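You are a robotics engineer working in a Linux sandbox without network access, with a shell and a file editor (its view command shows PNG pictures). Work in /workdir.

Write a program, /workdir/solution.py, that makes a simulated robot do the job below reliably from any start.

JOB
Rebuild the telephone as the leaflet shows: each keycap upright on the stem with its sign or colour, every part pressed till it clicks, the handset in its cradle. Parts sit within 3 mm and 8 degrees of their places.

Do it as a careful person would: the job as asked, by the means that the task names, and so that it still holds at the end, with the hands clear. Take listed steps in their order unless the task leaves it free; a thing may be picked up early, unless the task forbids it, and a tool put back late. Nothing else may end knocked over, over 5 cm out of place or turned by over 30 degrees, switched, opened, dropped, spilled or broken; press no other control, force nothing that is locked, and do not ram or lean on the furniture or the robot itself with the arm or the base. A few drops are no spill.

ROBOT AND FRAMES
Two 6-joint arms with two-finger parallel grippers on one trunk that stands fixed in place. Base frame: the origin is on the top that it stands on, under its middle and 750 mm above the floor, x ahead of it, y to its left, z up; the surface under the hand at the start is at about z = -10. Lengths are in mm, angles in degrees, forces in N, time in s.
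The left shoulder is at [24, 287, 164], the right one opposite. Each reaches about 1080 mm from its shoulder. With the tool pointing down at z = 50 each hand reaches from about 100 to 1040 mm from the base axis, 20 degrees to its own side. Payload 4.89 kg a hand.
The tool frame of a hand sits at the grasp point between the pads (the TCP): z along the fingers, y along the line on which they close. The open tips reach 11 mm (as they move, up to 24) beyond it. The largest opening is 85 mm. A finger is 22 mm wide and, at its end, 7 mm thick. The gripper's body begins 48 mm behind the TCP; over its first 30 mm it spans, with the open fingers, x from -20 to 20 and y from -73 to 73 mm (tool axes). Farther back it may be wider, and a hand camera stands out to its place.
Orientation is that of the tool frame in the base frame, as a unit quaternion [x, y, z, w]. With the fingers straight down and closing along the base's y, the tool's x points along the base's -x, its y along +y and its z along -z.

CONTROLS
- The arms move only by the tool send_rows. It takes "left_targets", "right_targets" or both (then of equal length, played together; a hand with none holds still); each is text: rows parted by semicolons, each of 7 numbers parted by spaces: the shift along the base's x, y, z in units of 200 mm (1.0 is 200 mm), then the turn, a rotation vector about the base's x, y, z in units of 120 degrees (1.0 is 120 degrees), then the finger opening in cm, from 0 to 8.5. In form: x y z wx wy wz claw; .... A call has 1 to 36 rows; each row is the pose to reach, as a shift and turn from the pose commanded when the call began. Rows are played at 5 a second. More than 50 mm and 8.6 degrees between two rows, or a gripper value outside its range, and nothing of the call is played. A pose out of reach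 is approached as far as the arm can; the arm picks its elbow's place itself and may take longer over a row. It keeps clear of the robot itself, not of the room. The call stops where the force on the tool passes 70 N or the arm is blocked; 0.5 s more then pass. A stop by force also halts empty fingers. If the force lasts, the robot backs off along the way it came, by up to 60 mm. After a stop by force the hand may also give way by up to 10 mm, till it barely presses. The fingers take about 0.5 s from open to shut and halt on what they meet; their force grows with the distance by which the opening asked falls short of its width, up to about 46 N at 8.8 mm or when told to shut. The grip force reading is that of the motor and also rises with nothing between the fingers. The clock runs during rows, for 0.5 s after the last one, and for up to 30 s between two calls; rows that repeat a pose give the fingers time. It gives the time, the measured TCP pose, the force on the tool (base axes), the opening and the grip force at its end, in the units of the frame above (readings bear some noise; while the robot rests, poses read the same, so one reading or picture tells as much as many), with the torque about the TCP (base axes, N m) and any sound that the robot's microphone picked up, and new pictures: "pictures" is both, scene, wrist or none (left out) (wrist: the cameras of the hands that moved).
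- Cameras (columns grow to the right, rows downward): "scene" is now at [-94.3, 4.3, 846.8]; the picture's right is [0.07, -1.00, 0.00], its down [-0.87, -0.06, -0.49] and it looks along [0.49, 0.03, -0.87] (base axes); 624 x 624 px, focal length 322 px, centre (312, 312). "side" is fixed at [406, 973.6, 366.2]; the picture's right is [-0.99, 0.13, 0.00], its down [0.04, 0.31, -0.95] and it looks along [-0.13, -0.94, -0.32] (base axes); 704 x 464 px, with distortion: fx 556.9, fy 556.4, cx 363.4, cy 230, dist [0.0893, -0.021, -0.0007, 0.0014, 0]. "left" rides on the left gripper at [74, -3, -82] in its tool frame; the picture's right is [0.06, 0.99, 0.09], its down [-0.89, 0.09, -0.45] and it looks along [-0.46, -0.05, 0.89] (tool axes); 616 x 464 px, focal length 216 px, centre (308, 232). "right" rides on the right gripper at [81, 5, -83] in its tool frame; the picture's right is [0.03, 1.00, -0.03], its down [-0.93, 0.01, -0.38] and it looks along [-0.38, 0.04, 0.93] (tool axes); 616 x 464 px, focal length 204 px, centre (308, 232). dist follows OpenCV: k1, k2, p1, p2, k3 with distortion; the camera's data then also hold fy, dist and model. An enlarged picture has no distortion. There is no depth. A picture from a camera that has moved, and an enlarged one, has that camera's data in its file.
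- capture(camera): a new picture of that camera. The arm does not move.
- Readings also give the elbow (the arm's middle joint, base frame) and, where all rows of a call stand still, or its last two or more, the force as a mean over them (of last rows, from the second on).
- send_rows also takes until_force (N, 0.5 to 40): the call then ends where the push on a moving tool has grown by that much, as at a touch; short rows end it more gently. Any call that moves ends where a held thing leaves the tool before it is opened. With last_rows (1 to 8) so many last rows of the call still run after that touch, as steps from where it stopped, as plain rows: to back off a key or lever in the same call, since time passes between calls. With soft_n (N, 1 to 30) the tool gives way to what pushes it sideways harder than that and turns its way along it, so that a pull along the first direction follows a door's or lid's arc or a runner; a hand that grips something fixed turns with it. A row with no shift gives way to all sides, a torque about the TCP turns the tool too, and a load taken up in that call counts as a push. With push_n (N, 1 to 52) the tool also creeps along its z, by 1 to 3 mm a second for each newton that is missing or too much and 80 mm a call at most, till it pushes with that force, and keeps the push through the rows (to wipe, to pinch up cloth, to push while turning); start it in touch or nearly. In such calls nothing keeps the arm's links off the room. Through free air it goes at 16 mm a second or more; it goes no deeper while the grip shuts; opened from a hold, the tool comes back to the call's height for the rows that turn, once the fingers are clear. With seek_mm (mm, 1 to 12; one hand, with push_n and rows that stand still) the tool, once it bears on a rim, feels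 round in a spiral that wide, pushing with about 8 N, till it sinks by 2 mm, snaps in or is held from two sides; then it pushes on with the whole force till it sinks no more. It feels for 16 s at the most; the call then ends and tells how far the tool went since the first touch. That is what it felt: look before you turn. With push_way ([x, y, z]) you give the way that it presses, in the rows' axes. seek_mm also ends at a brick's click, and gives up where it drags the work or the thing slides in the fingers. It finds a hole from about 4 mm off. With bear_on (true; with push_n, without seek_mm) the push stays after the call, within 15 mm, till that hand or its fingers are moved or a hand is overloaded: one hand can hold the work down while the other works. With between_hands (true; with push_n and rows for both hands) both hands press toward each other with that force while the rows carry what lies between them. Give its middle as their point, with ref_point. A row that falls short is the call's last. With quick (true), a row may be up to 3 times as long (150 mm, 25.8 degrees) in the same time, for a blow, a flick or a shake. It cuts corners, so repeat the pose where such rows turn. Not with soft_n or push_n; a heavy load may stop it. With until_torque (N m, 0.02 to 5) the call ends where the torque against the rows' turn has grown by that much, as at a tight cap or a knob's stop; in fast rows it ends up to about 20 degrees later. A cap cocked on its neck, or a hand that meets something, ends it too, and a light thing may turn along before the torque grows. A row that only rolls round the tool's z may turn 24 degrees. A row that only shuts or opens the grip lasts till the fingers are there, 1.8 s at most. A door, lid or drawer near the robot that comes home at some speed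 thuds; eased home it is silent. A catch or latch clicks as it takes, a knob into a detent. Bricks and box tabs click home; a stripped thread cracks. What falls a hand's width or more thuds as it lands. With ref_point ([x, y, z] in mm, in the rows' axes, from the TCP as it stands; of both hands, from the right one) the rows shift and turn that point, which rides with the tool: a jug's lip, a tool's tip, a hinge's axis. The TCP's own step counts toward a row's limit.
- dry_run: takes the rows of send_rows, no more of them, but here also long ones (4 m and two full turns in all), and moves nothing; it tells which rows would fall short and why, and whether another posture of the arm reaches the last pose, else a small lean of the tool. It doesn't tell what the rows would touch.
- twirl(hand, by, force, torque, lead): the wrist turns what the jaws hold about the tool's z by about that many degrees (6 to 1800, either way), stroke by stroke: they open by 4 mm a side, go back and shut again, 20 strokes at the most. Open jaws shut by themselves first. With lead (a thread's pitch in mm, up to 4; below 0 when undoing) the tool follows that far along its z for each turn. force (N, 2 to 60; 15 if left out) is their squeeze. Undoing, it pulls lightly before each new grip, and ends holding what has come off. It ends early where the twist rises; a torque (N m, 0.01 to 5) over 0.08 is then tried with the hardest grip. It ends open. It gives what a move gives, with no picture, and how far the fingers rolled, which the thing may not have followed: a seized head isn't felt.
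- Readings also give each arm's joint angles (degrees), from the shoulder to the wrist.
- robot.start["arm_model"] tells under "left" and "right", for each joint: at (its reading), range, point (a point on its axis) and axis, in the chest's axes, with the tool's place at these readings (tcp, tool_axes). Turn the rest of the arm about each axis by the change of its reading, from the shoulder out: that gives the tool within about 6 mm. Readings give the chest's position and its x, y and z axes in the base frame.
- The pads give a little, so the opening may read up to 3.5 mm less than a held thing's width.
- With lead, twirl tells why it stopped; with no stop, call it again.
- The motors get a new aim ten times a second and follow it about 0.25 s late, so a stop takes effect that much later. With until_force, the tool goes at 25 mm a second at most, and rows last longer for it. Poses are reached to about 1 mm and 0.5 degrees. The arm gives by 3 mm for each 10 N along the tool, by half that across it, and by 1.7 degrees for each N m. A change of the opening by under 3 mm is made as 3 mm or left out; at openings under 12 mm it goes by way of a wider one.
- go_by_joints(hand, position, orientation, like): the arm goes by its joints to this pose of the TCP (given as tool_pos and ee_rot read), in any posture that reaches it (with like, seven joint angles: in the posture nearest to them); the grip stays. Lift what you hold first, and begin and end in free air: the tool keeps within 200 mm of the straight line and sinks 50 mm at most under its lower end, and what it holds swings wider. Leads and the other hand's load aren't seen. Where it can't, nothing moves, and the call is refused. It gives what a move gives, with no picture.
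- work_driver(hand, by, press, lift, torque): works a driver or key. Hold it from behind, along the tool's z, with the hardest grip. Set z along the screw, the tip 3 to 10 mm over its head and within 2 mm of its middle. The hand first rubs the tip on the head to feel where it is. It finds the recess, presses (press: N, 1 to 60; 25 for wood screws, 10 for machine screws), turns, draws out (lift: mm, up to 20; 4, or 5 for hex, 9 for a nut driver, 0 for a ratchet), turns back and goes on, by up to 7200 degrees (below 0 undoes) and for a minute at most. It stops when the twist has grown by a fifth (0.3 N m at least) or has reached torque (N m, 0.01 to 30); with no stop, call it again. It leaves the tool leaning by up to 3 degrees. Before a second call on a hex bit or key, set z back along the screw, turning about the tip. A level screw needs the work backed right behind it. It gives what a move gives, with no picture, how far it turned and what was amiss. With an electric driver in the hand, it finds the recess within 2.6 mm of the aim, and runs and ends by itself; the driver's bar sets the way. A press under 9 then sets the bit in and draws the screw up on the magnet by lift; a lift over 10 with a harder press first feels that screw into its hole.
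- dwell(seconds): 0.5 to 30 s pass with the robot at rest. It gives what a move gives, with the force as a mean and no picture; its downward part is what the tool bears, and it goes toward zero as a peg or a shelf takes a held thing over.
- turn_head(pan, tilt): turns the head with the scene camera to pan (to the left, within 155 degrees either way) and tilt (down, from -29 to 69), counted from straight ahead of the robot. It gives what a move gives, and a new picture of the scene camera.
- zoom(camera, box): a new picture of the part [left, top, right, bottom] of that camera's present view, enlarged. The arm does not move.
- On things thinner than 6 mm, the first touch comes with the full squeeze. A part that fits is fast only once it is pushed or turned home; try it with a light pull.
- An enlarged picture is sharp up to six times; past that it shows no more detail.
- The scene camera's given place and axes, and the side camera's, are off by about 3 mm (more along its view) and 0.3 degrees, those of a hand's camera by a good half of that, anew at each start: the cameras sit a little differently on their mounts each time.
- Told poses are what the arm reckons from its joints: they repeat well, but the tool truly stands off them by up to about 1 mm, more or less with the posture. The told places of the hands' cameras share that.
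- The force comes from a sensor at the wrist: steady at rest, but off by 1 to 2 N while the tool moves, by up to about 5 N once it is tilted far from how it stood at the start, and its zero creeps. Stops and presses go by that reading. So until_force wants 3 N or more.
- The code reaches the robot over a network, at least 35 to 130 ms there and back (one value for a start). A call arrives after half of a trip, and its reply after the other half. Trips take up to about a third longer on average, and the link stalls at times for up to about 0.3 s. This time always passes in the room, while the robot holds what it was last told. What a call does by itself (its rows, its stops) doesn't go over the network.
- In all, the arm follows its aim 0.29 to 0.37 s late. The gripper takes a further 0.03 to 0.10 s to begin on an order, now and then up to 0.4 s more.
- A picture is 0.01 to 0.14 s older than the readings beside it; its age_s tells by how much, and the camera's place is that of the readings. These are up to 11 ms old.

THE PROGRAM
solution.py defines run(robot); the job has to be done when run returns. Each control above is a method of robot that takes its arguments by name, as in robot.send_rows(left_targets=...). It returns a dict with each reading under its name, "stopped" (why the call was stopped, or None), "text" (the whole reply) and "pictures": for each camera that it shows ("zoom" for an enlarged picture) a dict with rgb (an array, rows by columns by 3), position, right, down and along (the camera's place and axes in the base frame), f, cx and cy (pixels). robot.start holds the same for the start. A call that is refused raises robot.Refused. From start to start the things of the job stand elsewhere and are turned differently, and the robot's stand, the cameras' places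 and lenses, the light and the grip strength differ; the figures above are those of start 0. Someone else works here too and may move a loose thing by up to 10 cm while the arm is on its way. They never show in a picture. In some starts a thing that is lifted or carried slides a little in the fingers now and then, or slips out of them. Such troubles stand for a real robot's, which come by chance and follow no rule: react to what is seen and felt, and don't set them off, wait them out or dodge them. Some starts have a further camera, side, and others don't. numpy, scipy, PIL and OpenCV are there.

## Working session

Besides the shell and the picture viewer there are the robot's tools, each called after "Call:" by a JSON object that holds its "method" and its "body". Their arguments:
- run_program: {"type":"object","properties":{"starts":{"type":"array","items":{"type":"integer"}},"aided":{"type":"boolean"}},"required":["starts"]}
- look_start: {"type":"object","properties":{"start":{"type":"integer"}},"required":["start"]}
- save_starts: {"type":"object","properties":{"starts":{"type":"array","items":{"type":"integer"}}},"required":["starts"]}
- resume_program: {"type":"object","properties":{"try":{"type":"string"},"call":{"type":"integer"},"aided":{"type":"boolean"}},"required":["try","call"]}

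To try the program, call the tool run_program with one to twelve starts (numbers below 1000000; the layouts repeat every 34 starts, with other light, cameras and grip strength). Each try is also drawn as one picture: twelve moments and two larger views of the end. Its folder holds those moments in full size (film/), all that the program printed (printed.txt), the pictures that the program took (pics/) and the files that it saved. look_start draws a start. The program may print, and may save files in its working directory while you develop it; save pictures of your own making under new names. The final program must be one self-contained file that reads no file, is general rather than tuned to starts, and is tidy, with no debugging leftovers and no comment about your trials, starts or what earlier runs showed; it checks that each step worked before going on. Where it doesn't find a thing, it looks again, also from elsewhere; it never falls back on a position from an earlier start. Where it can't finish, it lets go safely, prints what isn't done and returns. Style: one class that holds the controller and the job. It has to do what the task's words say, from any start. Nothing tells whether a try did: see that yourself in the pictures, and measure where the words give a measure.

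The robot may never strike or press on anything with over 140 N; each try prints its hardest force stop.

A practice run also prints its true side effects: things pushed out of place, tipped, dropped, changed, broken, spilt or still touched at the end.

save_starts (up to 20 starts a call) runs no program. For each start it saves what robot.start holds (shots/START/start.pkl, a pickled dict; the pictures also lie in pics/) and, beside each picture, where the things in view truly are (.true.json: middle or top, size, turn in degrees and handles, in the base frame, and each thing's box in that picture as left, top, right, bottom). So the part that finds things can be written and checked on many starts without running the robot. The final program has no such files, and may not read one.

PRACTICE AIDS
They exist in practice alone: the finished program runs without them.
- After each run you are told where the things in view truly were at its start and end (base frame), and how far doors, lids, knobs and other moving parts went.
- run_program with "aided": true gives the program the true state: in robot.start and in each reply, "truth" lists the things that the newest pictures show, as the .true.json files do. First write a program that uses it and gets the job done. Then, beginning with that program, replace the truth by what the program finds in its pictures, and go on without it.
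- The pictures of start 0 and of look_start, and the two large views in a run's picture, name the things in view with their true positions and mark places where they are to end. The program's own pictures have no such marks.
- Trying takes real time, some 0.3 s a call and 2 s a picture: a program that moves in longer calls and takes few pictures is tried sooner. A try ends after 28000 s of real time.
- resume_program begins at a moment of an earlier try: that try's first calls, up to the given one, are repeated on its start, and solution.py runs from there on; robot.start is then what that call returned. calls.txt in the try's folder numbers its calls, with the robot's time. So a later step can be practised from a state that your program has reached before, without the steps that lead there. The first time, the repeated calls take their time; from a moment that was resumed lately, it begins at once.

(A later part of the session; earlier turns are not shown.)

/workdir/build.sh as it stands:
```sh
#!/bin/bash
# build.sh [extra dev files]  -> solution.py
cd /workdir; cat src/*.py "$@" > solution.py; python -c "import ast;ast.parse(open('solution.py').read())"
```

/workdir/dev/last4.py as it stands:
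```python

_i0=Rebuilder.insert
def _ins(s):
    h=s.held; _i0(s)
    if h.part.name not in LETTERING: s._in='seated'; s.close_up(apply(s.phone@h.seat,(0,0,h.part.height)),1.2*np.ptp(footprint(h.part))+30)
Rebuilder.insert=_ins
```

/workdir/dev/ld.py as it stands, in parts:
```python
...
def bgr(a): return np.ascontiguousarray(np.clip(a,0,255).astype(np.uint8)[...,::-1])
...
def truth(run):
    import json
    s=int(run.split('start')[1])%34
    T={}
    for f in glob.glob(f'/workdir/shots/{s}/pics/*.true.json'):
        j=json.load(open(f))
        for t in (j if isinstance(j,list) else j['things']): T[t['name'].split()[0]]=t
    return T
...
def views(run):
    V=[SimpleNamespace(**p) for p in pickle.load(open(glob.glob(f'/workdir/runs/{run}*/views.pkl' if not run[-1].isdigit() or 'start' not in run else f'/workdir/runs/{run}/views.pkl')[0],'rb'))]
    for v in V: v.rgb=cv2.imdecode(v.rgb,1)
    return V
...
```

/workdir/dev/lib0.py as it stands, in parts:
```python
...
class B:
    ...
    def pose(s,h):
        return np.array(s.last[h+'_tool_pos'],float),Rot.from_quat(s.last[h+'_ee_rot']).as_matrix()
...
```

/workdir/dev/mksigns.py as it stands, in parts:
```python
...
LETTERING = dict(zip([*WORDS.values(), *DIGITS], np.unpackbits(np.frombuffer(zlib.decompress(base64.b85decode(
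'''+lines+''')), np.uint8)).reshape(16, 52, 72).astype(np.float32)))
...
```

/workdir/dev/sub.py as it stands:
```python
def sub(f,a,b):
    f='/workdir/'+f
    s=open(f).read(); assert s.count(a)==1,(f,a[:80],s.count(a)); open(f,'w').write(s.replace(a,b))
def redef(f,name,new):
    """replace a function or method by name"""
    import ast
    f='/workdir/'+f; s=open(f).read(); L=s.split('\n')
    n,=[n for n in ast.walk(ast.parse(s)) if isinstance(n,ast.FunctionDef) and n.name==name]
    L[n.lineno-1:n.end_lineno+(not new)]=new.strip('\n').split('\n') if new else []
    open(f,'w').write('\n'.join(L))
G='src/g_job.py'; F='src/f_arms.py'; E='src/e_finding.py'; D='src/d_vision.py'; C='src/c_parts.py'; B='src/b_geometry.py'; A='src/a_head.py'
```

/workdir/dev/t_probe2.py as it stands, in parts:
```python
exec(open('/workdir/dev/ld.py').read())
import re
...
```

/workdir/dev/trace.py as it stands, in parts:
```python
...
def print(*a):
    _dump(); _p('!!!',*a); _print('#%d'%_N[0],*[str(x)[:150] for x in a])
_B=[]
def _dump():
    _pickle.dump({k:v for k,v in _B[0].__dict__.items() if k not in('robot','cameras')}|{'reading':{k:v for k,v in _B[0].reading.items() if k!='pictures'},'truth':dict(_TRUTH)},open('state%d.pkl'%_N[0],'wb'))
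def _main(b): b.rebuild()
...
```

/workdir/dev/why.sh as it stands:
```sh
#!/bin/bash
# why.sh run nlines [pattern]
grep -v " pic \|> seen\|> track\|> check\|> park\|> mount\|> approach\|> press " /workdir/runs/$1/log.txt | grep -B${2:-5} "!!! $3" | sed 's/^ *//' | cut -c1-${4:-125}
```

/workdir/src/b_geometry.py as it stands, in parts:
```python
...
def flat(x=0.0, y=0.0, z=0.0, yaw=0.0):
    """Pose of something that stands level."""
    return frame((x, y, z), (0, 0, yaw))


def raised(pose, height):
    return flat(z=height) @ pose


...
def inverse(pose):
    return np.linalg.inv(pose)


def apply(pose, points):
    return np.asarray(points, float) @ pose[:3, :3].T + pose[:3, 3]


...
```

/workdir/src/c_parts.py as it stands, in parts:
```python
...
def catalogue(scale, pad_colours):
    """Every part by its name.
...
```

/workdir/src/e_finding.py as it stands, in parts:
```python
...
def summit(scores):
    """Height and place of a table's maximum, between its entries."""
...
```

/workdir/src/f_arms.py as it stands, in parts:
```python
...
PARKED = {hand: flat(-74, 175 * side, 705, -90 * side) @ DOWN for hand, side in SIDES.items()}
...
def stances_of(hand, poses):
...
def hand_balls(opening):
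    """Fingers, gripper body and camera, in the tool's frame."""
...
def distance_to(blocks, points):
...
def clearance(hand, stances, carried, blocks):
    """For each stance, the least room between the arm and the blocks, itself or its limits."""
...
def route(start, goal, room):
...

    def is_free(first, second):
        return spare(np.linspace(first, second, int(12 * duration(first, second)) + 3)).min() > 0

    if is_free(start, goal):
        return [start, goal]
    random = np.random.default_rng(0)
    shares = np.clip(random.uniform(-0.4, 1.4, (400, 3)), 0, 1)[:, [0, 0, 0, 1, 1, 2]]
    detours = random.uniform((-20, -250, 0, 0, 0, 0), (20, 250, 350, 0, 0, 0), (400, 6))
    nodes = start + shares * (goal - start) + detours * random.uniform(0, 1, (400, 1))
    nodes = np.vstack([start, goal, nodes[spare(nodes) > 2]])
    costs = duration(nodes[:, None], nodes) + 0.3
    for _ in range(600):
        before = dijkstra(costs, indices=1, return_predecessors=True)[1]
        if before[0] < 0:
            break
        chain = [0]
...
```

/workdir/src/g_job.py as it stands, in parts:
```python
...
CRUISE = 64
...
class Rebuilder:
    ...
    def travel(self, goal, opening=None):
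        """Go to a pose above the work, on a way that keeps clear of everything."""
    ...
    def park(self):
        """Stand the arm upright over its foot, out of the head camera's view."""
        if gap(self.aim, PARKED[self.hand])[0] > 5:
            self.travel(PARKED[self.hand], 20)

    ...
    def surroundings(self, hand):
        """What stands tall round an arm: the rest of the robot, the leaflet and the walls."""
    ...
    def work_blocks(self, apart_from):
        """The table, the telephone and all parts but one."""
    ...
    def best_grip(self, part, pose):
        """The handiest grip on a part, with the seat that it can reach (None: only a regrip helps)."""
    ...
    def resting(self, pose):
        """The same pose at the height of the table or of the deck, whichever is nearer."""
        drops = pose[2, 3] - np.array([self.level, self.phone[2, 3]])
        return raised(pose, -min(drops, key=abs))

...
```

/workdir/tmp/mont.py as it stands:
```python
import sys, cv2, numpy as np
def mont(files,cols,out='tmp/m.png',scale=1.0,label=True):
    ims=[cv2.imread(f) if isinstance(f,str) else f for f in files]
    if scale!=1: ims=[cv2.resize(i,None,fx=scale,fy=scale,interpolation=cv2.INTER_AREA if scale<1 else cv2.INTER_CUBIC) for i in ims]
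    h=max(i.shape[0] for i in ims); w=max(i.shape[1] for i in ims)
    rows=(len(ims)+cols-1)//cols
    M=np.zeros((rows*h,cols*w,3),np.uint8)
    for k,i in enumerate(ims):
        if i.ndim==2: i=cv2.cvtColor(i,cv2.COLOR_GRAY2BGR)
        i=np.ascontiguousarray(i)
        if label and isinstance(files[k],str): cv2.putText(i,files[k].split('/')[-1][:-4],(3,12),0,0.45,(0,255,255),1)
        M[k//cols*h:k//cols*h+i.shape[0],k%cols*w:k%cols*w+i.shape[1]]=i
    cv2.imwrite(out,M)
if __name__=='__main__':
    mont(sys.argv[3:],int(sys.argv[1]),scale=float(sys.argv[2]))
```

```bash
cd /workdir && python - <<'E'
exec(open('dev/sub.py').read())
sub('dev/trace.py',"""    _pickle.dump({k:v for k,v in _B[0].__dict__.items() if k not in('robot','cameras')}|{""","""    h=_B[0].held
    _pickle.dump({k:v for k,v in _B[0].__dict__.items() if k not in('robot','cameras')}|{'held':h and SimpleNamespace(**{k:v for k,v in vars(h).items() if not callable(v)}),""")
exec(open('/workdir/dev/ld.py').read())
ims=[cv2.cvtColor(np.uint8(255-LETTERING[k]*255),cv2.COLOR_GRAY2BGR) for k in LETTERING]
for im in ims: im[0]=im[:,0]=128
mont(ims,4,scale=4)
for k in LETTERING:
    L=LETTERING[k]; ys,xs=np.nonzero(L)
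    Lb=cv2.GaussianBlur(L,(0,0),1)
    r=cv2.matchTemplate(np.pad(Lb,12),Lb[::-1,::-1].copy(),cv2.TM_CCOEFF_NORMED)
    s,p=summit(r)
    print(k,(np.array(ndimage.center_of_mass(L))-(25.5,35.5))/5,'box',((ys.min()+ys.max())/2-25.5)/5,((xs.min()+xs.max())/2-35.5)/5,'flip %.3f'%s,(p-12)/5)
E
cat dev/mksigns.py; grep -n "read_key #" runs/017_start0/log.txt
```

```text
HELP [-0.01 -0.34] box 0.0 0.0 flip 0.661 [-0.05  1.88]
DESK [ 0.08 -0.26] box 0.0 -0.1 flip 0.700 [ 0.16 -0.24]
MAID [-0.01 -0.29] box 0.0 -0.2 flip 0.654 [-0.03 -0.07]
FOOD [-0.06  0.4 ] box 0.0 0.2 flip 0.724 [-0.03 -0.32]
1 [ 0.51 -0.09] box 0.0 0.1 flip 0.819 [0.46 0.16]
2 [ 0.26 -0.13] box 0.0 -0.2 flip 0.814 [0.56 0.07]
3 [0.1  0.22] box 0.0 -0.2 flip 0.737 [ 0.13 -0.23]
4 [0.22 0.32] box 0.1 0.0 flip 0.559 [-0.08  2.25]
5 [-0.03 -0.09] box 0.0 0.0 flip 0.853 [-0.45 -0.  ]
6 [ 0.19 -0.38] box 0.3 0.0 flip 0.751 [ 1.42 -0.54]
7 [-0.9  0.1] box 0.0 -0.1 flip 0.688 [0.01 0.86]
8 [-0.13 -0.17] box -0.2 -0.2 flip 0.931 [-0.44 -0.34]
9 [ 0.01 -0.07] box 0.3 0.0 flip 0.735 [-1.21 -0.46]
* [-1.63 -0.15] box -1.8 -0.1 flip 0.685 [-2.3  -0.37]
0 [ 0.09 -0.02] box 0.1 0.0 flip 0.996 [ 0.2  -0.05]
# [ 0.1  -0.11] box 0.1 -0.1 flip 0.994 [ 0.17 -0.25]
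# builds src/cz_signs.py from tmp/signs2.pkl (name -> list of 200x160 images at 10 px/mm)
import pickle,numpy as np,cv2,zlib,base64,textwrap,sys
sys.path.insert(0,'/workdir/tmp'); from mont import mont
S=pickle.load(open('/workdir/tmp/signs2.pkl','rb'))
names=['HELP','DESK','MAID','FOOD']+list('123456789*0#')
B=[]
for n in names:
    al=[]
    for im in S[n]:
        g=im.astype(np.float32); g=g.mean(-1) if g.ndim==3 else g
        c=g[28:-28,28:-28]
        bg=np.median(np.r_[c[:10,5:-5].ravel(),c[-4:,5:-5].ravel()])
        fg=np.percentile(c,98.5 if n in('HELP','DESK','MAID') else 1.5)
        al.append((c-bg)/(fg-bg))
    m=cv2.resize(np.mean(al,0),(72,52),interpolation=cv2.INTER_AREA)
    B.append(m>0.5)
mont([b.astype(np.uint8)*255 for b in B],8,scale=3)
txt=base64.b85encode(zlib.compress(np.packbits(np.array(B)).tobytes(),9)).decode()
lines=''.join('    "%s"\n'%txt[i:i+92] for i in range(0,len(txt),92))
open('/workdir/src/cz_signs.py','w').write('''
# The lettering of the keys, in the order of WORDS and DIGITS, at 5 pixels per mm.
LETTERING = dict(zip([*WORDS.values(), *DIGITS], np.unpackbits(np.frombuffer(zlib.decompress(base64.b85decode(
'''+lines+''')), np.uint8)).reshape(16, 52, 72).astype(np.float32)))

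''')
print(len(txt))
400:      read_key # (331.0 446.7 -10.2|-40.5) 0.981
```

View /workdir/tmp/m.png

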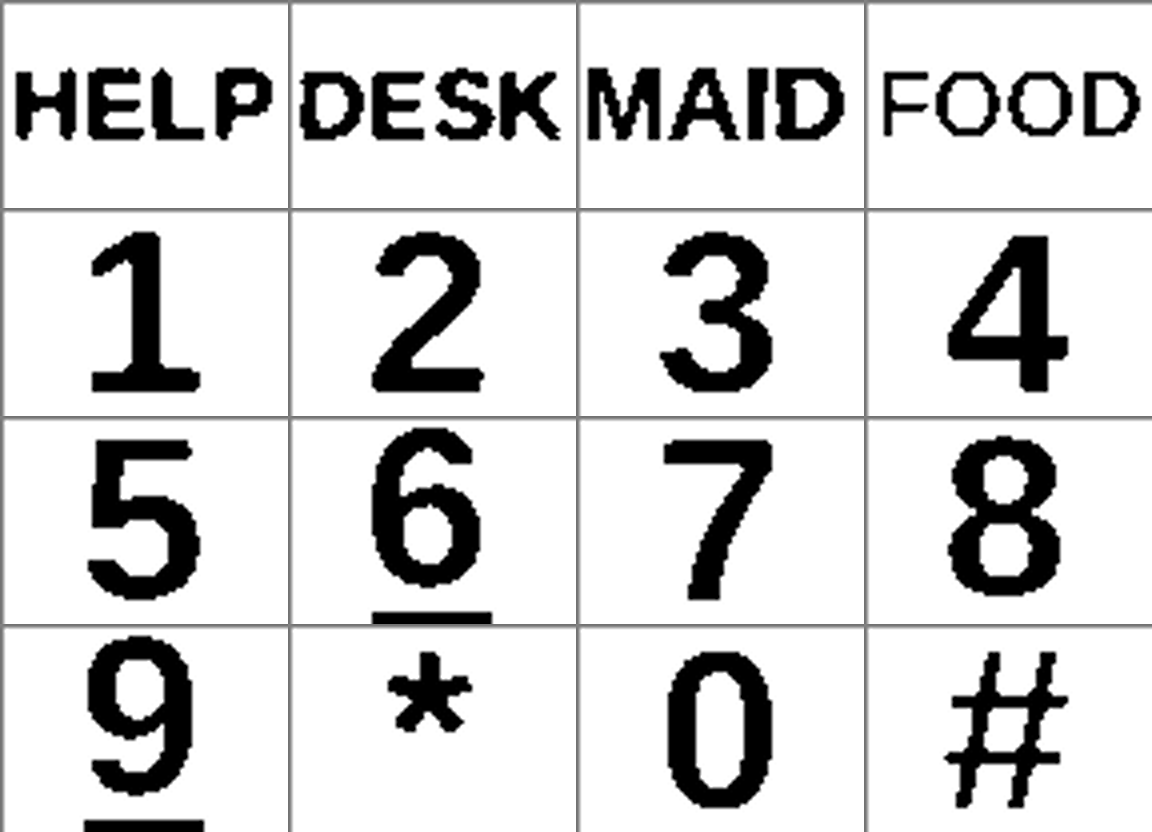

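View /workdir/runs/017_start0/film.png

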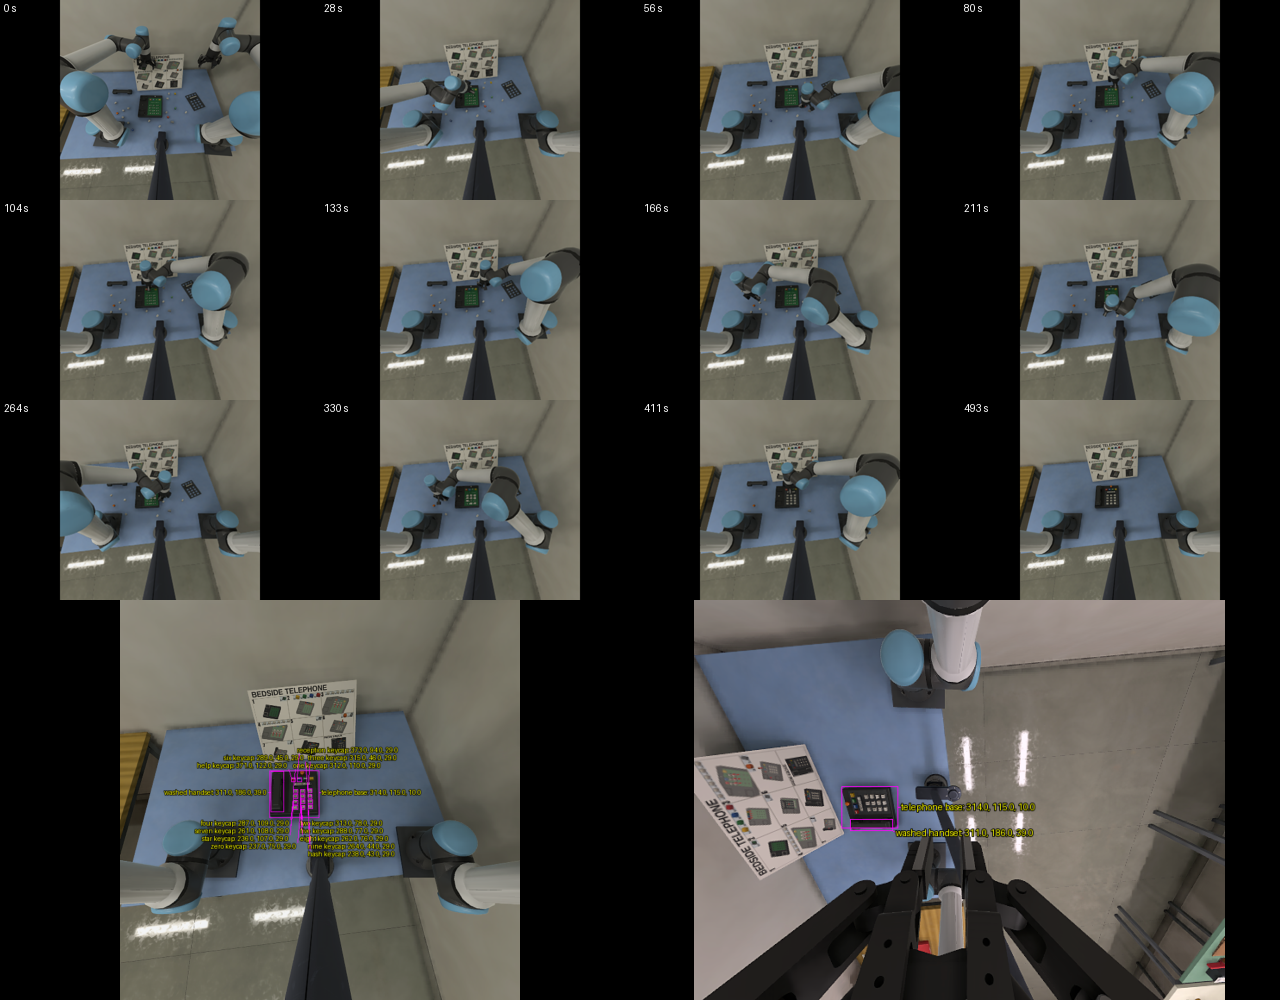

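```bash
cd /workdir && dev/why.sh 017_start12 14 | head -30; ls runs/017_start5 runs/017_start12; tail -5 runs/017_start5/calls.txt | cut -c1-300; tail -4 runs/017_start1/calls.txt | cut -c1-300; ls runs/017_start5/pics | tail -12; ls runs/017_start1/pics | tail -8
```

```text
#163 t=232.5 r n=2 [387.6, -275.3, 28.3] F [0.4, 0.8, 0.1] w 18.1   
< seen_grip (4.7 -0.0 28.6|-90.0) d0.6
#165 t=233.9 r n=3 [401.3, -285.3, 92.1] F [-0.5, 0.9, -0.3] w 18.1   
< pick held (4.7 -0.0 28.6|-90.0)
> insert
#166 t=238.8 r n=21 [306.8, -209.4, 92.8] F [0.5, 0.2, 0.0] w 18.1   
< seen_grip (4.6 0.1 28.7|-90.0) d0.2
fit_outline (308.8 -176.6 31.8|-89.3) d(-0.4 -0.5 0.0|-0.1) 0.83
#169 t=241.1 r n=6 [306.1, -209.6, 61.9] F [0.6, 1.1, 0.7] w 18.1   
#170 t=242.6 r n=4 [305.9, -209.2, 60.4] F [-6.3, -2.6, 28.0] w 18.1 snap  
#171 t=243.5 r n=1 [306.0, -209.2, 60.5] F [0.5, 0.4, 3.8] w 18.1   
#172 t=244.8 r n=2 [305.9, -209.3, 59.8] F [0.4, 0.8, -0.2] w 22.4   
#173 t=245.9 r n=2 [306.0, -209.3, 91.9] F [0.0, 0.7, -0.1] w 22.4   
#174 t=250.7 r n=19 [-73.9, -175.3, 705.6] F [-0.1, 1.1, 0.1] w 19.2   
!!! 6: there is no free way
!!! 6: there is no free way
!!! 6: there is no free way
!!! 6: there is no free way
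!!! 6: there is no free way
runs/017_start12:
calls.txt
film
film.png
log.txt
pics
printed.txt
solution.py
state174.pkl
views.pkl

runs/017_start5:
calls.txt
film
film.png
pics
printed.txt
solution.py
state47.pkl
state94.pkl
90 122.5 s zoom
91 122.7 s zoom
92 125.0 s send_rows
93 126.5 s send_rows
94 127.5 s send_rows
134 178.7 s zoom
135 180.1 s send_rows
136 185.2 s send_rows
137 185.3 s zoom
086_zoom.json
086_zoom.png
087_zoom.json
087_zoom.png
098_zoom.json
098_zoom.png
102_zoom.json
102_zoom.png
106_zoom.json
106_zoom.png
107_zoom.json
107_zoom.png
147_zoom.json
147_zoom.png
155_zoom.json
155_zoom.png
158_zoom.json
158_zoom.png
162_zoom.json
162_zoom.png
```

```bash
cd /workdir && cat >> dev/ld.py <<'E'
_state0=state
def state(run,n):
    b=_state0(run,n); b.parts=catalogue(b.scale,b.pad_colours)
    if b.held: b.held.lift=raised if b.held.part.sag else backed
    return b
E
python - <<'E'
exec(open('/workdir/dev/ld.py').read())
mont([cv2.imread(f'runs/017_start5/pics/{n:03d}_zoom.png') for n in (98,102,106,107)]+[cv2.imread(f'runs/017_start1/pics/{n:03d}_zoom.png') for n in (155,158,162)],4,scale=0.55)
b=state('017_start12',174)
p=b.parts['6']; pose=b.resting(b.loose['6']); c=b.best_grip(p,pose)
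above=c.lift(pose@c.grip,CRUISE)
print(b.hand,c.hand,c.cost,stances_of(c.hand,[b.aims[c.hand],above]),above)
st=stances_of(c.hand,[b.aims[c.hand],above])
print(clearance(c.hand,np.linspace(*st,30),hand_balls(30),b.surroundings(c.hand)))
E
```

```text
left left 39.84234991617436 [[ -89.98  244.9   704.97   -0.      0.     -0.02]
 [ -65.8   850.     91.62    7.9   -12.79 -122.09]] [[   0.96   -0.12   -0.26  224.12]
 [  -0.12   -0.99    0.03 -402.58]
 [  -0.26    0.     -0.97   91.62]
 [   0.      0.      0.      1.  ]]
[ -3.03 -18.65 -26.4  -30.51 -31.83 -30.32 -26.4  -20.34 -24.59 -26.49 -18.01  -3.49   1.01   2.98  12.7   28.14  48.3   60.64  61.17  61.81  62.58  63.48  44.44  28.5   19.62  19.66  24.26  26.45
  36.75  28.9 ]
```

View /workdir/tmp/m.png

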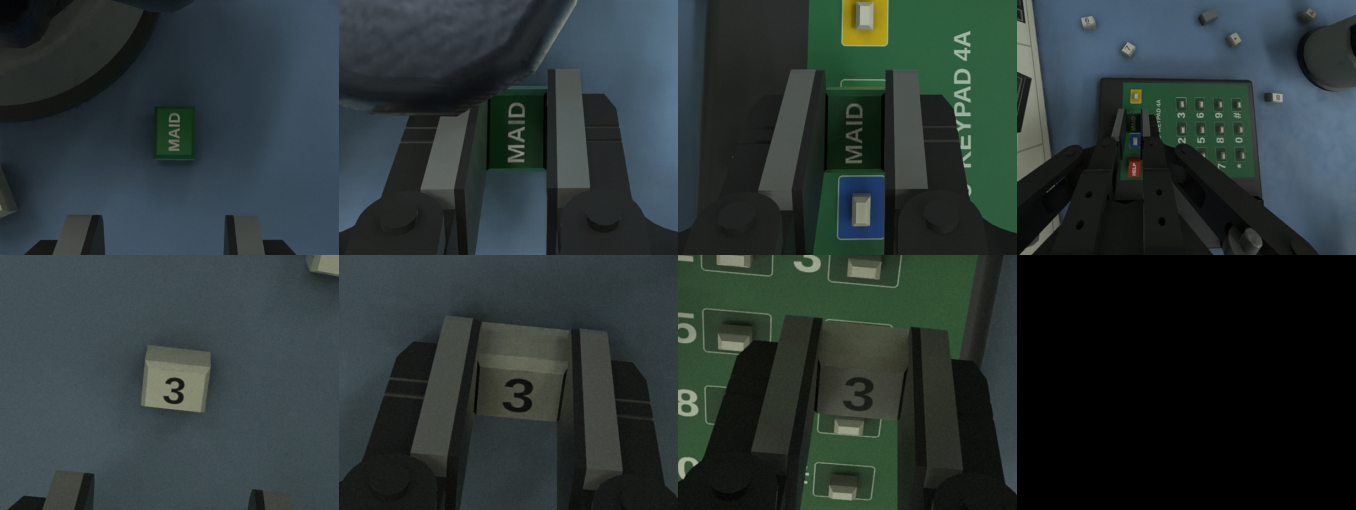

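```bash
cd /workdir && python - <<'E'
exec(open('dev/sub.py').read())
sub(F,"random.uniform((-20, -250, 0, 0, 0, 0), (20, 250, 350, 0, 0, 0), (400, 6))","random.uniform((-60, -300, -100, 0, 0, 0), (60, 300, 400, 0, 0, 0), (400, 6))")
E
cat > dev/stress.py <<'E'
exec(open('/workdir/dev/ld.py').read())
b=state('017_start12',174); b.seated={}; 
class Stop(Exception): pass
def go(poses,opening=None):
    b.aims[b.hand]=poses[-1]; b.rows=len(poses)
b.go=go
pts=[]
for s in range(20):
    for n,t in truth('start%d'%s).items():
        if 'keycap' in t['name']: pts.append((t['middle'][0],t['middle'][1],t['turn'] if 'turn' in t else t['turned']))
rng=np.random.default_rng(int(sys.argv[1])); rng.shuffle(pts)
t0=time.time(); bad=0; n=0; ind=0; R=[]
for x,y,yaw in pts[:int(sys.argv[2])]:
    pose=flat(x,y,b.level,yaw); b.loose={}
    if distance_to(b.work_blocks(None)[1:]+b.surroundings('left')[-1:],pose[:3,3]+(0,0,10))<35 or abs(y)>570: continue
    part=b.parts[rng.choice(['1','#','HELP','FOOD'])]; b.aims=dict(PARKED); b.held=None; n+=1
    c=b.best_grip(part,pose); ind+=c.seat is None
    if c.cost==np.inf: print('no grip',x,y,yaw); continue
    b.hand=c.hand
    try:
        st='in'; b.travel(c.lift(pose@c.grip,CRUISE),30); R.append(b.rows); a=b.aim
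        st='park'; b.park(); b.aims[b.hand]=a
        if c.seat is not None:
            b.held=c; st='seat'; b.travel(raised(b.phone@c.seat@c.grip,32),18)
    except RuntimeError as e: print(st,e,x,y,yaw,c.hand,c.cost); bad+=1
print(n,bad,'indirect',ind,time.time()-t0,np.percentile(R,[50,90,100]))
E
python - <<'E'
exec(open('/workdir/dev/ld.py').read())
print(truth('start0')['one'])
E
python dev/stress.py 0 280; ./build.sh dev/trace.py dev/last4.py
```

```text
{'name': 'one keycap', 'centre': [259.0, 357.0, -3.0], 'size': [18.0, 14.0, 13.0], 'yaw': 57.0, 'tilt': 0, 'foot_top_z': [-10.0, 3.0]}Traceback (most recent call last):
  File "/workdir/dev/stress.py", line 10, in <module>
    if 'keycap' in t['name']: pts.append((t['middle'][0],t['middle'][1],t['turn'] if 'turn' in t else t['turned']))
                                          ~^^^^^^^^^^
KeyError: 'middle'
```

Call:
{"method": "run_program", "body": {"starts": [5,1], "aided": true}}

```text
start 5: the program ran to its end; ended at 203 s after 166 calls; force stops 1, the hardest at 70 N; side effects: none; picture: runs/018_start5/film.png
truly, at the start (base frame, mm): telephone base middle [285.0, 81.0, 14.0], turned -103.0 degrees; washed handset middle [421.0, 350.0, 11.0], turned -10.0 degrees; one keycap middle [32.0, -156.0, 1.0], turned 167.0 degrees; two keycap middle [285.0, 434.0, 1.0], turned -4.0 degrees; three keycap middle [400.0, 528.0, 1.0], turned 89.0 degrees; four keycap middle [19.0, -77.0, 1.0], turned 130.0 degrees; five keycap middle [190.0, -164.0, 1.0], turned -40.0 degrees; six keycap middle [369.0, -127.0, 1.0], turned -177.0 degrees; seven keycap middle [319.0, -75.0, 1.0], turned -134.0 degrees; eight keycap middle [120.0, 40.0, 1.0], turned -17.0 degrees; nine keycap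 middle [243.0, 361.0, 1.0], turned 13.0 degrees; star keycap middle [156.0, -60.0, 1.0], turned -73.0 degrees; zero keycap middle [246.0, 244.0, 1.0], turned -100.0 degrees; hash keycap middle [252.0, 295.0, 1.0], turned -40.0 degrees; help keycap middle [243.0, -190.0, 1.0], turned -159.0 degrees; reception keycap middle [323.0, 269.0, 1.0], turned -39.0 degrees
truly, at the end (base frame, mm): telephone base middle [285.0, 81.0, 14.0], turned -103.0 degrees; washed handset middle [421.0, 350.0, 11.0], turned -10.0 degrees; one keycap middle [32.0, -156.0, 1.0], turned 167.0 degrees; two keycap middle [285.0, 434.0, 1.0], turned -4.0 degrees; three keycap middle [400.0, 528.0, 1.0], turned 89.0 degrees; four keycap middle [19.0, -77.0, 1.0], turned 130.0 degrees; five keycap middle [190.0, -164.0, 1.0], turned -40.0 degrees; six keycap middle [369.0, -127.0, 1.0], turned -177.0 degrees; seven keycap middle [319.0, -75.0, 1.0], turned -134.0 degrees; eight keycap middle [120.0, 40.0, 1.0], turned -17.0 degrees; nine keycap middle [243.0, 361.0, 1.0], turned 13.0 degrees; star keycap middle [156.0, -60.0, 1.0], turned -73.0 degrees; zero keycap middle [246.0, 244.0, 1.0], turned -100.0 degrees; hash keycap middle [252.0, 295.0, 1.0], turned -40.0 degrees; help keycap middle [340.0, 74.0, 32.0], turned -103.0 degrees; reception keycap middle [334.0, 48.0, 32.0], turned -103.0 degrees
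#90 FOOD: stopped in row 1 (left hand): the force on the tool passed its limit at 70 N (the readings are from after the stop); the commanded pose is now t
#96 FOOD: the fingers did not close on it squarely
#165 FOOD: no hand can get at it
#165 FOOD: no hand can get at it
#165 FOOD: no hand can get at it
seated 3 t=203 real=173 cpu=21

start 1: the program ran to its end; ended at 558 s after 382 calls; force stops 0; side effects: none; picture: runs/018_start1/film.png
truly, at the start (base frame, mm): telephone base middle [326.0, -39.0, 12.0], turned -93.0 degrees; washed handset middle [463.0, 354.0, 9.0], turned 13.0 degrees; one keycap middle [130.0, 114.0, -1.0], turned 158.0 degrees; two keycap middle [155.0, 241.0, -1.0], turned 23.0 degrees; three keycap middle [422.0, -272.0, -1.0], turned 48.0 degrees; four keycap middle [94.0, -159.0, -1.0], turned -72.0 degrees; five keycap middle [104.0, 306.0, -1.0], turned 179.0 degrees; six keycap middle [254.0, 230.0, -1.0], turned -124.0 degrees; seven keycap middle [211.0, 130.0, -1.0], turned 114.0 degrees; eight keycap middle [445.0, 125.0, -1.0], turned -131.0 degrees; nine keycap middle [417.0, -217.0, -1.0], turned -135.0 degrees; star keycap middle [95.0, 213.0, -1.0], turned 123.0 degrees; zero keycap middle [260.0, 164.0, -1.0], turned -30.0 degrees; hash keycap middle [226.0, -232.0, -1.0], turned 46.0 degrees; help keycap middle [166.0, -38.0, -1.0], turned -109.0 degrees; reception keycap middle [367.0, 159.0, -1.0], turned -133.0 degrees
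truly, at the end (base frame, mm): telephone base middle [324.0, -41.0, 12.0], turned -93.0 degrees; washed handset middle [326.0, 28.0, 39.0], turned -93.0 degrees; one keycap middle [322.0, -45.0, 29.0], turned -92.0 degrees; two keycap middle [320.0, -75.0, 29.0], turned -93.0 degrees; three keycap middle [319.0, -105.0, 29.0], turned -93.0 degrees; four keycap middle [298.0, -44.0, 29.0], turned -92.0 degrees; five keycap middle [296.0, -74.0, 29.0], turned -92.0 degrees; six keycap middle [295.0, -104.0, 29.0], turned -92.0 degrees; seven keycap middle [274.0, -43.0, 29.0], turned -93.0 degrees; eight keycap middle [272.0, -73.0, 29.0], turned -93.0 degrees; nine keycap middle [271.0, -103.0, 29.0], turned -93.0 degrees; star keycap middle [250.0, -42.0, 29.0], turned -93.0 degrees; zero keycap middle [248.0, -72.0, 29.0], turned 88.0 degrees; hash keycap middle [247.0, -102.0, 29.0], turned -92.0 degrees; help keycap middle [379.0, -38.0, 29.0], turned -93.0 degrees; reception keycap middle [377.0, -65.0, 29.0], turned -93.0 degrees
#50 FOOD: it has slid in the fingers
#237 0: it has slid in the fingers
#304 face plate: the arm fell short
#312 face plate: it has slid in the fingers
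seated 20 t=558 real=484 cpu=23
```

```bash
cd /workdir && sed -i "s/t\['middle'\]/t['centre']/g; s/t\['turn'\] if 'turn' in t else t\['turned'\]/t['yaw']/" dev/stress.py; dev/why.sh 018_start5 9 | head -48; grep "< survey" runs/018_start5/log.txt | cut -c1-700
```

```text
#85 t=119.3 l n=2 [330.4, 28.4, 54.9] F [-0.2, -0.4, 0.5] w 17.7   
#86 t=120.5 l n=2 [330.5, 28.3, 87.6] F [0.3, -0.4, -0.6] w 17.7   
route via 1
#87 t=127.0 l n=24 [515.0, 247.4, 88.2] F [0.5, -0.9, -0.6] w 29.6   
read_key FOOD (516.2 198.6 -3.8|149.8) 0.970
< approach left w 17.6 lean -30 cost 87.5 direct False
> pick
#89 t=129.7 l n=7 [516.2, 211.7, 24.7] F [0.1, -0.7, -0.2] w 29.6   
#90 t=130.6 l n=2 [516.2, 211.9, 25.5] F [0.2, -0.8, 0.4] w 18.7  stopped in row 1 (left hand): the force on the tool passed 
!!! FOOD: stopped in row 1 (left hand): the force on the tool passed its limit at 70 N (the readings are from after the stop)
#91 t=132.0 l n=3 [515.9, 211.9, 88.3] F [0.4, -0.8, -0.9] w 0.0   {'stops so far': '1, the hardest at 70 N'}
#92 t=134.1 l n=3 [516.1, 247.5, 88.5] F [0.6, -0.9, -0.2] w 29.9   {'stops so far': '1, the hardest at 70 N'}
read_key FOOD (522.6 190.0 -3.8|151.8) 0.966
< approach left w 17.6 lean -30 cost 96.6 direct False
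> pick
#94 t=136.7 l n=7 [522.2, 202.4, 24.4] F [0.4, -0.4, -0.1] w 29.9   {'stops so far': '1, the hardest at 70 N'}
#95 t=138.1 l n=2 [522.2, 202.4, 24.3] F [0.5, -0.9, -0.5] w 0.0   {'stops so far': '1, the hardest at 70 N'}
#96 t=139.5 l n=2 [522.2, 202.4, 24.3] F [0.4, -1.0, -0.4] w 29.9   {'stops so far': '1, the hardest at 70 N'}
!!! FOOD: the fingers did not close on it squarely
--
#117 t=157.0 l n=18 [176.9, 0.2, 113.2] F [-0.6, 0.0, 3.4] w 32.0   {'stops so far': '1, the hardest at 70 N'}
#124 t=162.7 l n=14 [214.7, -476.8, 113.7] F [0.5, -0.1, 0.3] w 32.0   {'stops so far': '1, the hardest at 70 N'}
route via 1
#131 t=172.4 l n=36 [283.2, 544.9, 113.8] F [0.0, -0.2, 3.1] w 32.0   {'stops so far': '1, the hardest at 70 N'}
#138 t=177.7 l n=14 [93.9, 138.6, 113.3] F [-0.4, 0.5, 1.7] w 32.0   {'stops so far': '1, the hardest at 70 N'}
#145 t=182.2 l n=9 [106.4, -90.2, 113.4] F [-0.6, 0.7, 2.2] w 32.0   {'stops so far': '1, the hardest at 70 N'}
#152 t=189.3 l n=22 [406.7, -345.9, 113.5] F [1.5, -0.3, -0.6] w 32.0   {'stops so far': '1, the hardest at 70 N'}
route via 1
#159 t=195.1 l n=17 [396.9, 195.3, 113.6] F [1.8, -1.4, -1.1] w 32.0   {'stops so far': '1, the hardest at 70 N'}
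!!! FOOD: no hand can get at it
!!! FOOD: no hand can get at it
!!! FOOD: no hand can get at it
  < survey phone (272.7 45.8 27.0|-102.7) s 0.956 missing [] {'handset': '(419.4 347.7 -5.0|169.4)', 'knob': '(285.8 361.4 -5.0|161.2)', 'face plate': '(276.3 -292.3 -5.0|-81.9)', 'FOOD': '(513.4 196.4 -5.0|149.8)', 'DESK': '(320.2 267.3 -5.0|-39.0)', 'HELP': '(241.1 -191.5 -5.0|-159.6)', 'MAID': '(70.0 -41.9 -5.0|106.0)', '#': '(249.4 292.9 -5.0|140.4)', '*': '(154.2 -61.5 -5.0|-73.1)', '9': '(240.4 358.9 -5.0|12.3)', '3': '(396.3 525.9 -5.0|89.0)', '6': '(367.2 -129.1 -5.0|-178.0)', '4': '(16.8 -78.7 -5.0|130.2)', '7': '(317.7 -76.9 -5.0|-134.5)', '0': '(243.1 242.2 -5.0|80.4)', '2': '(282.4 432.1 -5.0|-4.0)', '5': '(188.5 -165.6 -5.0|-40.1)', '1': '(29.4 -157.5 -5.0|166.0)', '8': '(118.3 
  < survey phone (276.3 46.9 26.5|-102.6) s 0.949 missing ['FOOD'] {'handset': '(421.7 348.9 -3.8|169.7)', 'face plate': '(278.7 -290.5 -3.8|-81.9)', 'knob': '(288.1 362.4 -3.8|160.8)', '#': '(251.8 293.9 -3.8|140.3)', '9': '(242.8 359.9 -3.8|12.2)', '*': '(156.7 -60.0 -3.8|-72.8)', '4': '(19.4 -77.2 -3.8|130.2)', '6': '(369.4 -127.6 -3.8|-178.0)', '3': '(398.4 526.7 -3.8|89.0)', '0': '(245.4 243.3 -3.8|80.4)', '5': '(191.0 -164.0 -3.8|-39.8)', '2': '(284.7 433.0 -3.8|-4.5)', '8': '(120.8 39.8 -3.8|-17.1)', '1': '(32.1 -155.9 -3.8|166.0)', '7': '(320.0 -75.4 -3.8|-134.5)', 'hook cap': '(186.3 -104.3 -3.8|102.7)'}
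```

```bash
cd /workdir && dev/why.sh 018_start1 8; python dev/stress.py 0 280
```

```text
#45 t=59.5 l n=6 [364.1, -257.4, 21.6] F [-0.1, -0.2, 0.3] w 25.2   
#46 t=60.9 l n=2 [364.1, -257.4, 21.7] F [0.0, -0.1, 0.8] w 13.3   
< seen_grip (0.2 -0.2 28.5|-0.0) d0.2
#48 t=62.5 l n=3 [363.9, -257.2, 85.2] F [-0.3, 0.1, -1.0] w 13.3   
< pick held (0.2 -0.2 28.5|-0.0)
> insert
#49 t=65.3 l n=10 [375.9, -116.8, 85.4] F [0.0, -0.3, -0.2] w 13.3   
< seen_grip (-0.8 0.0 28.5|0.5) d1.0
!!! FOOD: it has slid in the fingers
--
#232 t=326.8 r n=6 [259.0, 163.5, 20.6] F [0.1, -0.1, -0.1] w 28.9   
#233 t=328.1 r n=2 [259.0, 163.6, 20.8] F [0.0, -0.1, 0.6] w 16.7   
< seen_grip (0.1 0.0 27.6|-90.5) d0.1
#235 t=329.7 r n=3 [258.9, 163.4, 85.1] F [0.3, 0.0, -0.7] w 16.7   
< pick held (0.1 0.0 27.6|-90.5)
> insert
#236 t=332.5 r n=10 [248.7, -70.8, 85.1] F [0.5, -0.1, -0.8] w 16.7   
< seen_grip (1.1 0.2 27.6|-90.5) d1.0
!!! 0: it has slid in the fingers
--
fit_outline (320.1 -75.4 23.3|-92.9) d(0.5 -0.1 0.0|-0.4) 1.00
#298 t=431.2 l n=6 [247.2, -102.2, 55.0] F [0.1, 0.6, -0.5] w 16.7  stopped in row 6 (left hand): the force on the tool chang
#299 t=432.8 l n=4 [247.4, -102.2, 52.1] F [0.9, 4.6, 17.1] w 16.7   
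#300 t=434.1 l n=2 [247.4, -102.0, 51.3] F [-0.2, 6.2, 24.8] w 16.7 snap  
#301 t=435.1 l n=1 [247.2, -101.9, 51.3] F [3.4, -0.3, 0.1] w 16.7   
#302 t=436.4 l n=2 [247.1, -102.0, 51.9] F [0.1, 0.2, -0.1] w 20.7   
#303 t=437.6 l n=2 [246.8, -101.9, 85.4] F [-0.3, 0.0, -0.9] w 20.7   
#304 t=440.3 l n=11 [221.2, -435.4, 87.4] F [-0.5, 0.5, -0.2] w 26.9   {'left hand out of reach, approached as far as the arm
!!! face plate: the arm fell short
--
#308 t=445.6 l n=2 [222.6, -441.2, 23.9] F [0.0, -0.4, -0.7] w 15.3   
fit_outline (219.2 -442.0 -6.8|-164.0) d(-0.3 -0.2 0.0|-0.2) 1.00
< seen_grip (4.6 -0.2 30.6|-179.8) d0.4
#310 t=447.4 l n=4 [222.5, -441.2, 118.1] F [0.4, -0.2, -1.7] w 15.3   
< pick held (4.6 -0.2 30.6|-179.8)
> insert
#311 t=450.4 l n=11 [345.3, -150.9, 118.2] F [0.0, -0.6, -1.3] w 15.3   
fit_outline (345.6 -149.9 87.5|-87.1) d(-4.5 0.4 0.0|5.8) 0.39
!!! face plate: it has slid in the fingers
in there is no free way 396.0 304.0 -180.0 left 10.030603514650606
no grip 278.0 564.0 -127.0
park there is no free way 129.0 39.0 86.0 left 28.40939015681925
no grip 400.0 528.0 89.0
no grip 462.0 518.0 77.0
park there is no free way 132.0 -29.0 -100.0 left 45.970998678426696
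park there is no free way 136.0 15.0 -93.0 left 26.066279751131148
in there is no free way 391.0 317.0 115.0 left 10.05060467415341
in there is no free way 341.0 291.0 -107.0 left 8.59092004889111
park there is no free way 135.0 19.0 -82.0 left 38.60929549365412
211 7 indirect 2 290.27068734169006 [20.  23.6 34. ]
```

View /workdir/runs/018_start5/film.png

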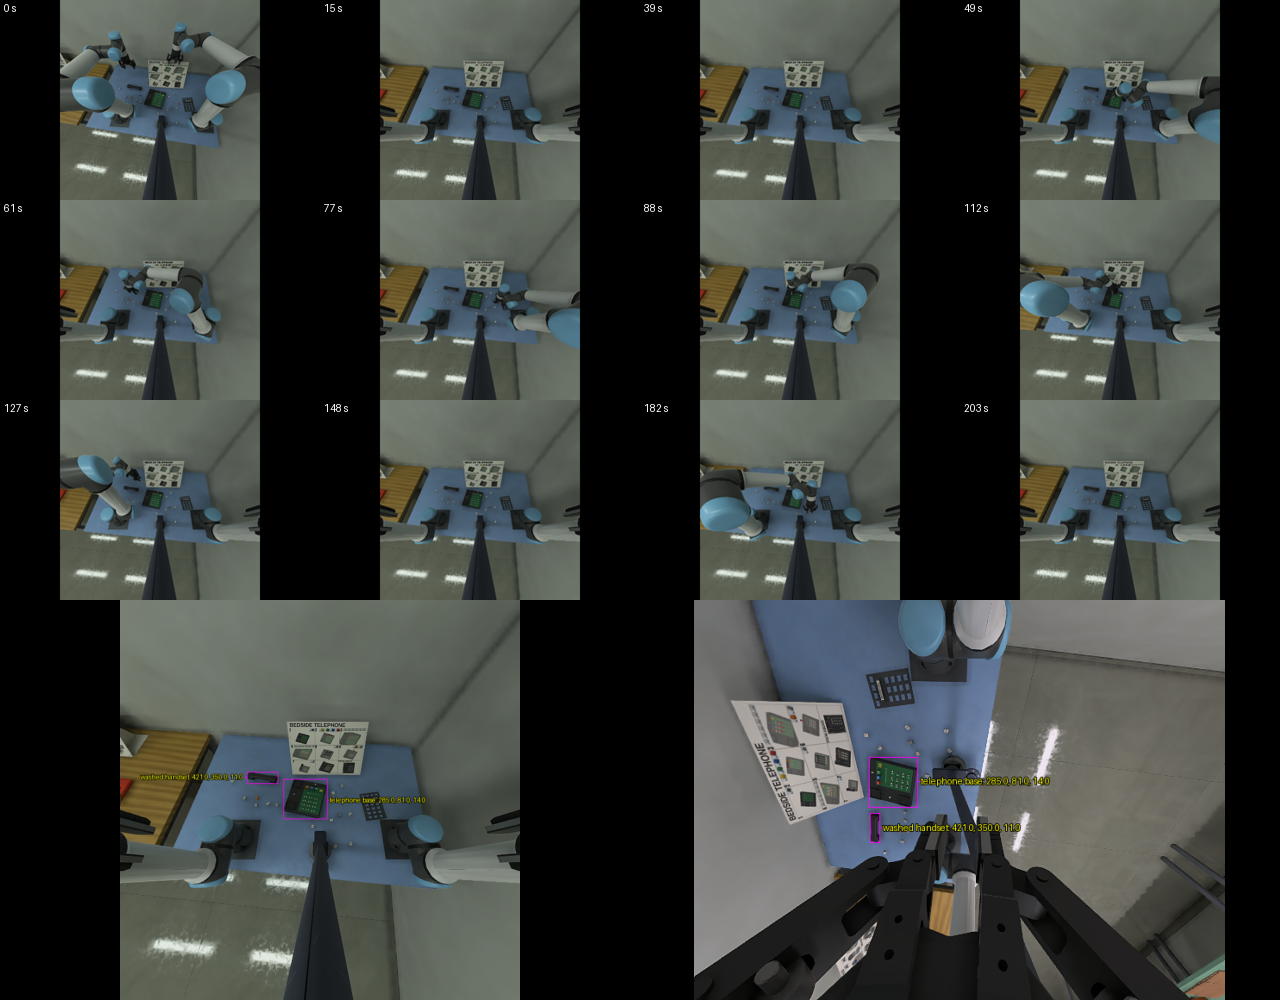

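```bash
cd /workdir && python - <<'E'
exec(open('/workdir/dev/ld.py').read())
V=views('018_start5')
sel=[v for v in V if v.n in (88,93)]
t=[v for v in V if 160<=v.n<=165]
pan=np.vstack([np.hstack([v.rgb for v in t[:3]]),np.hstack([v.rgb for v in t[3:]])])
im=np.hstack([bgr(v.rgb) for v in sel])
cv2.imwrite('tmp/m.png',np.vstack([im,cv2.resize(bgr(pan),(1232,618))]))
b=state('018_start5',90); print(b.leaflet, apply(inverse(b.leaflet[0]),(516.2,198.6,-3.8)))
E
```

```text
(array([[  1.  ,   0.  ,   0.  , 450.56],
       [  0.  ,   1.  ,   0.  , -38.53],
       [  0.  ,   0.  ,   1.  ,  -3.83],
       [  0.  ,   0.  ,   0.  ,   1.  ]]), np.float32(419.0)) [ 65.64 237.13   0.03]
```

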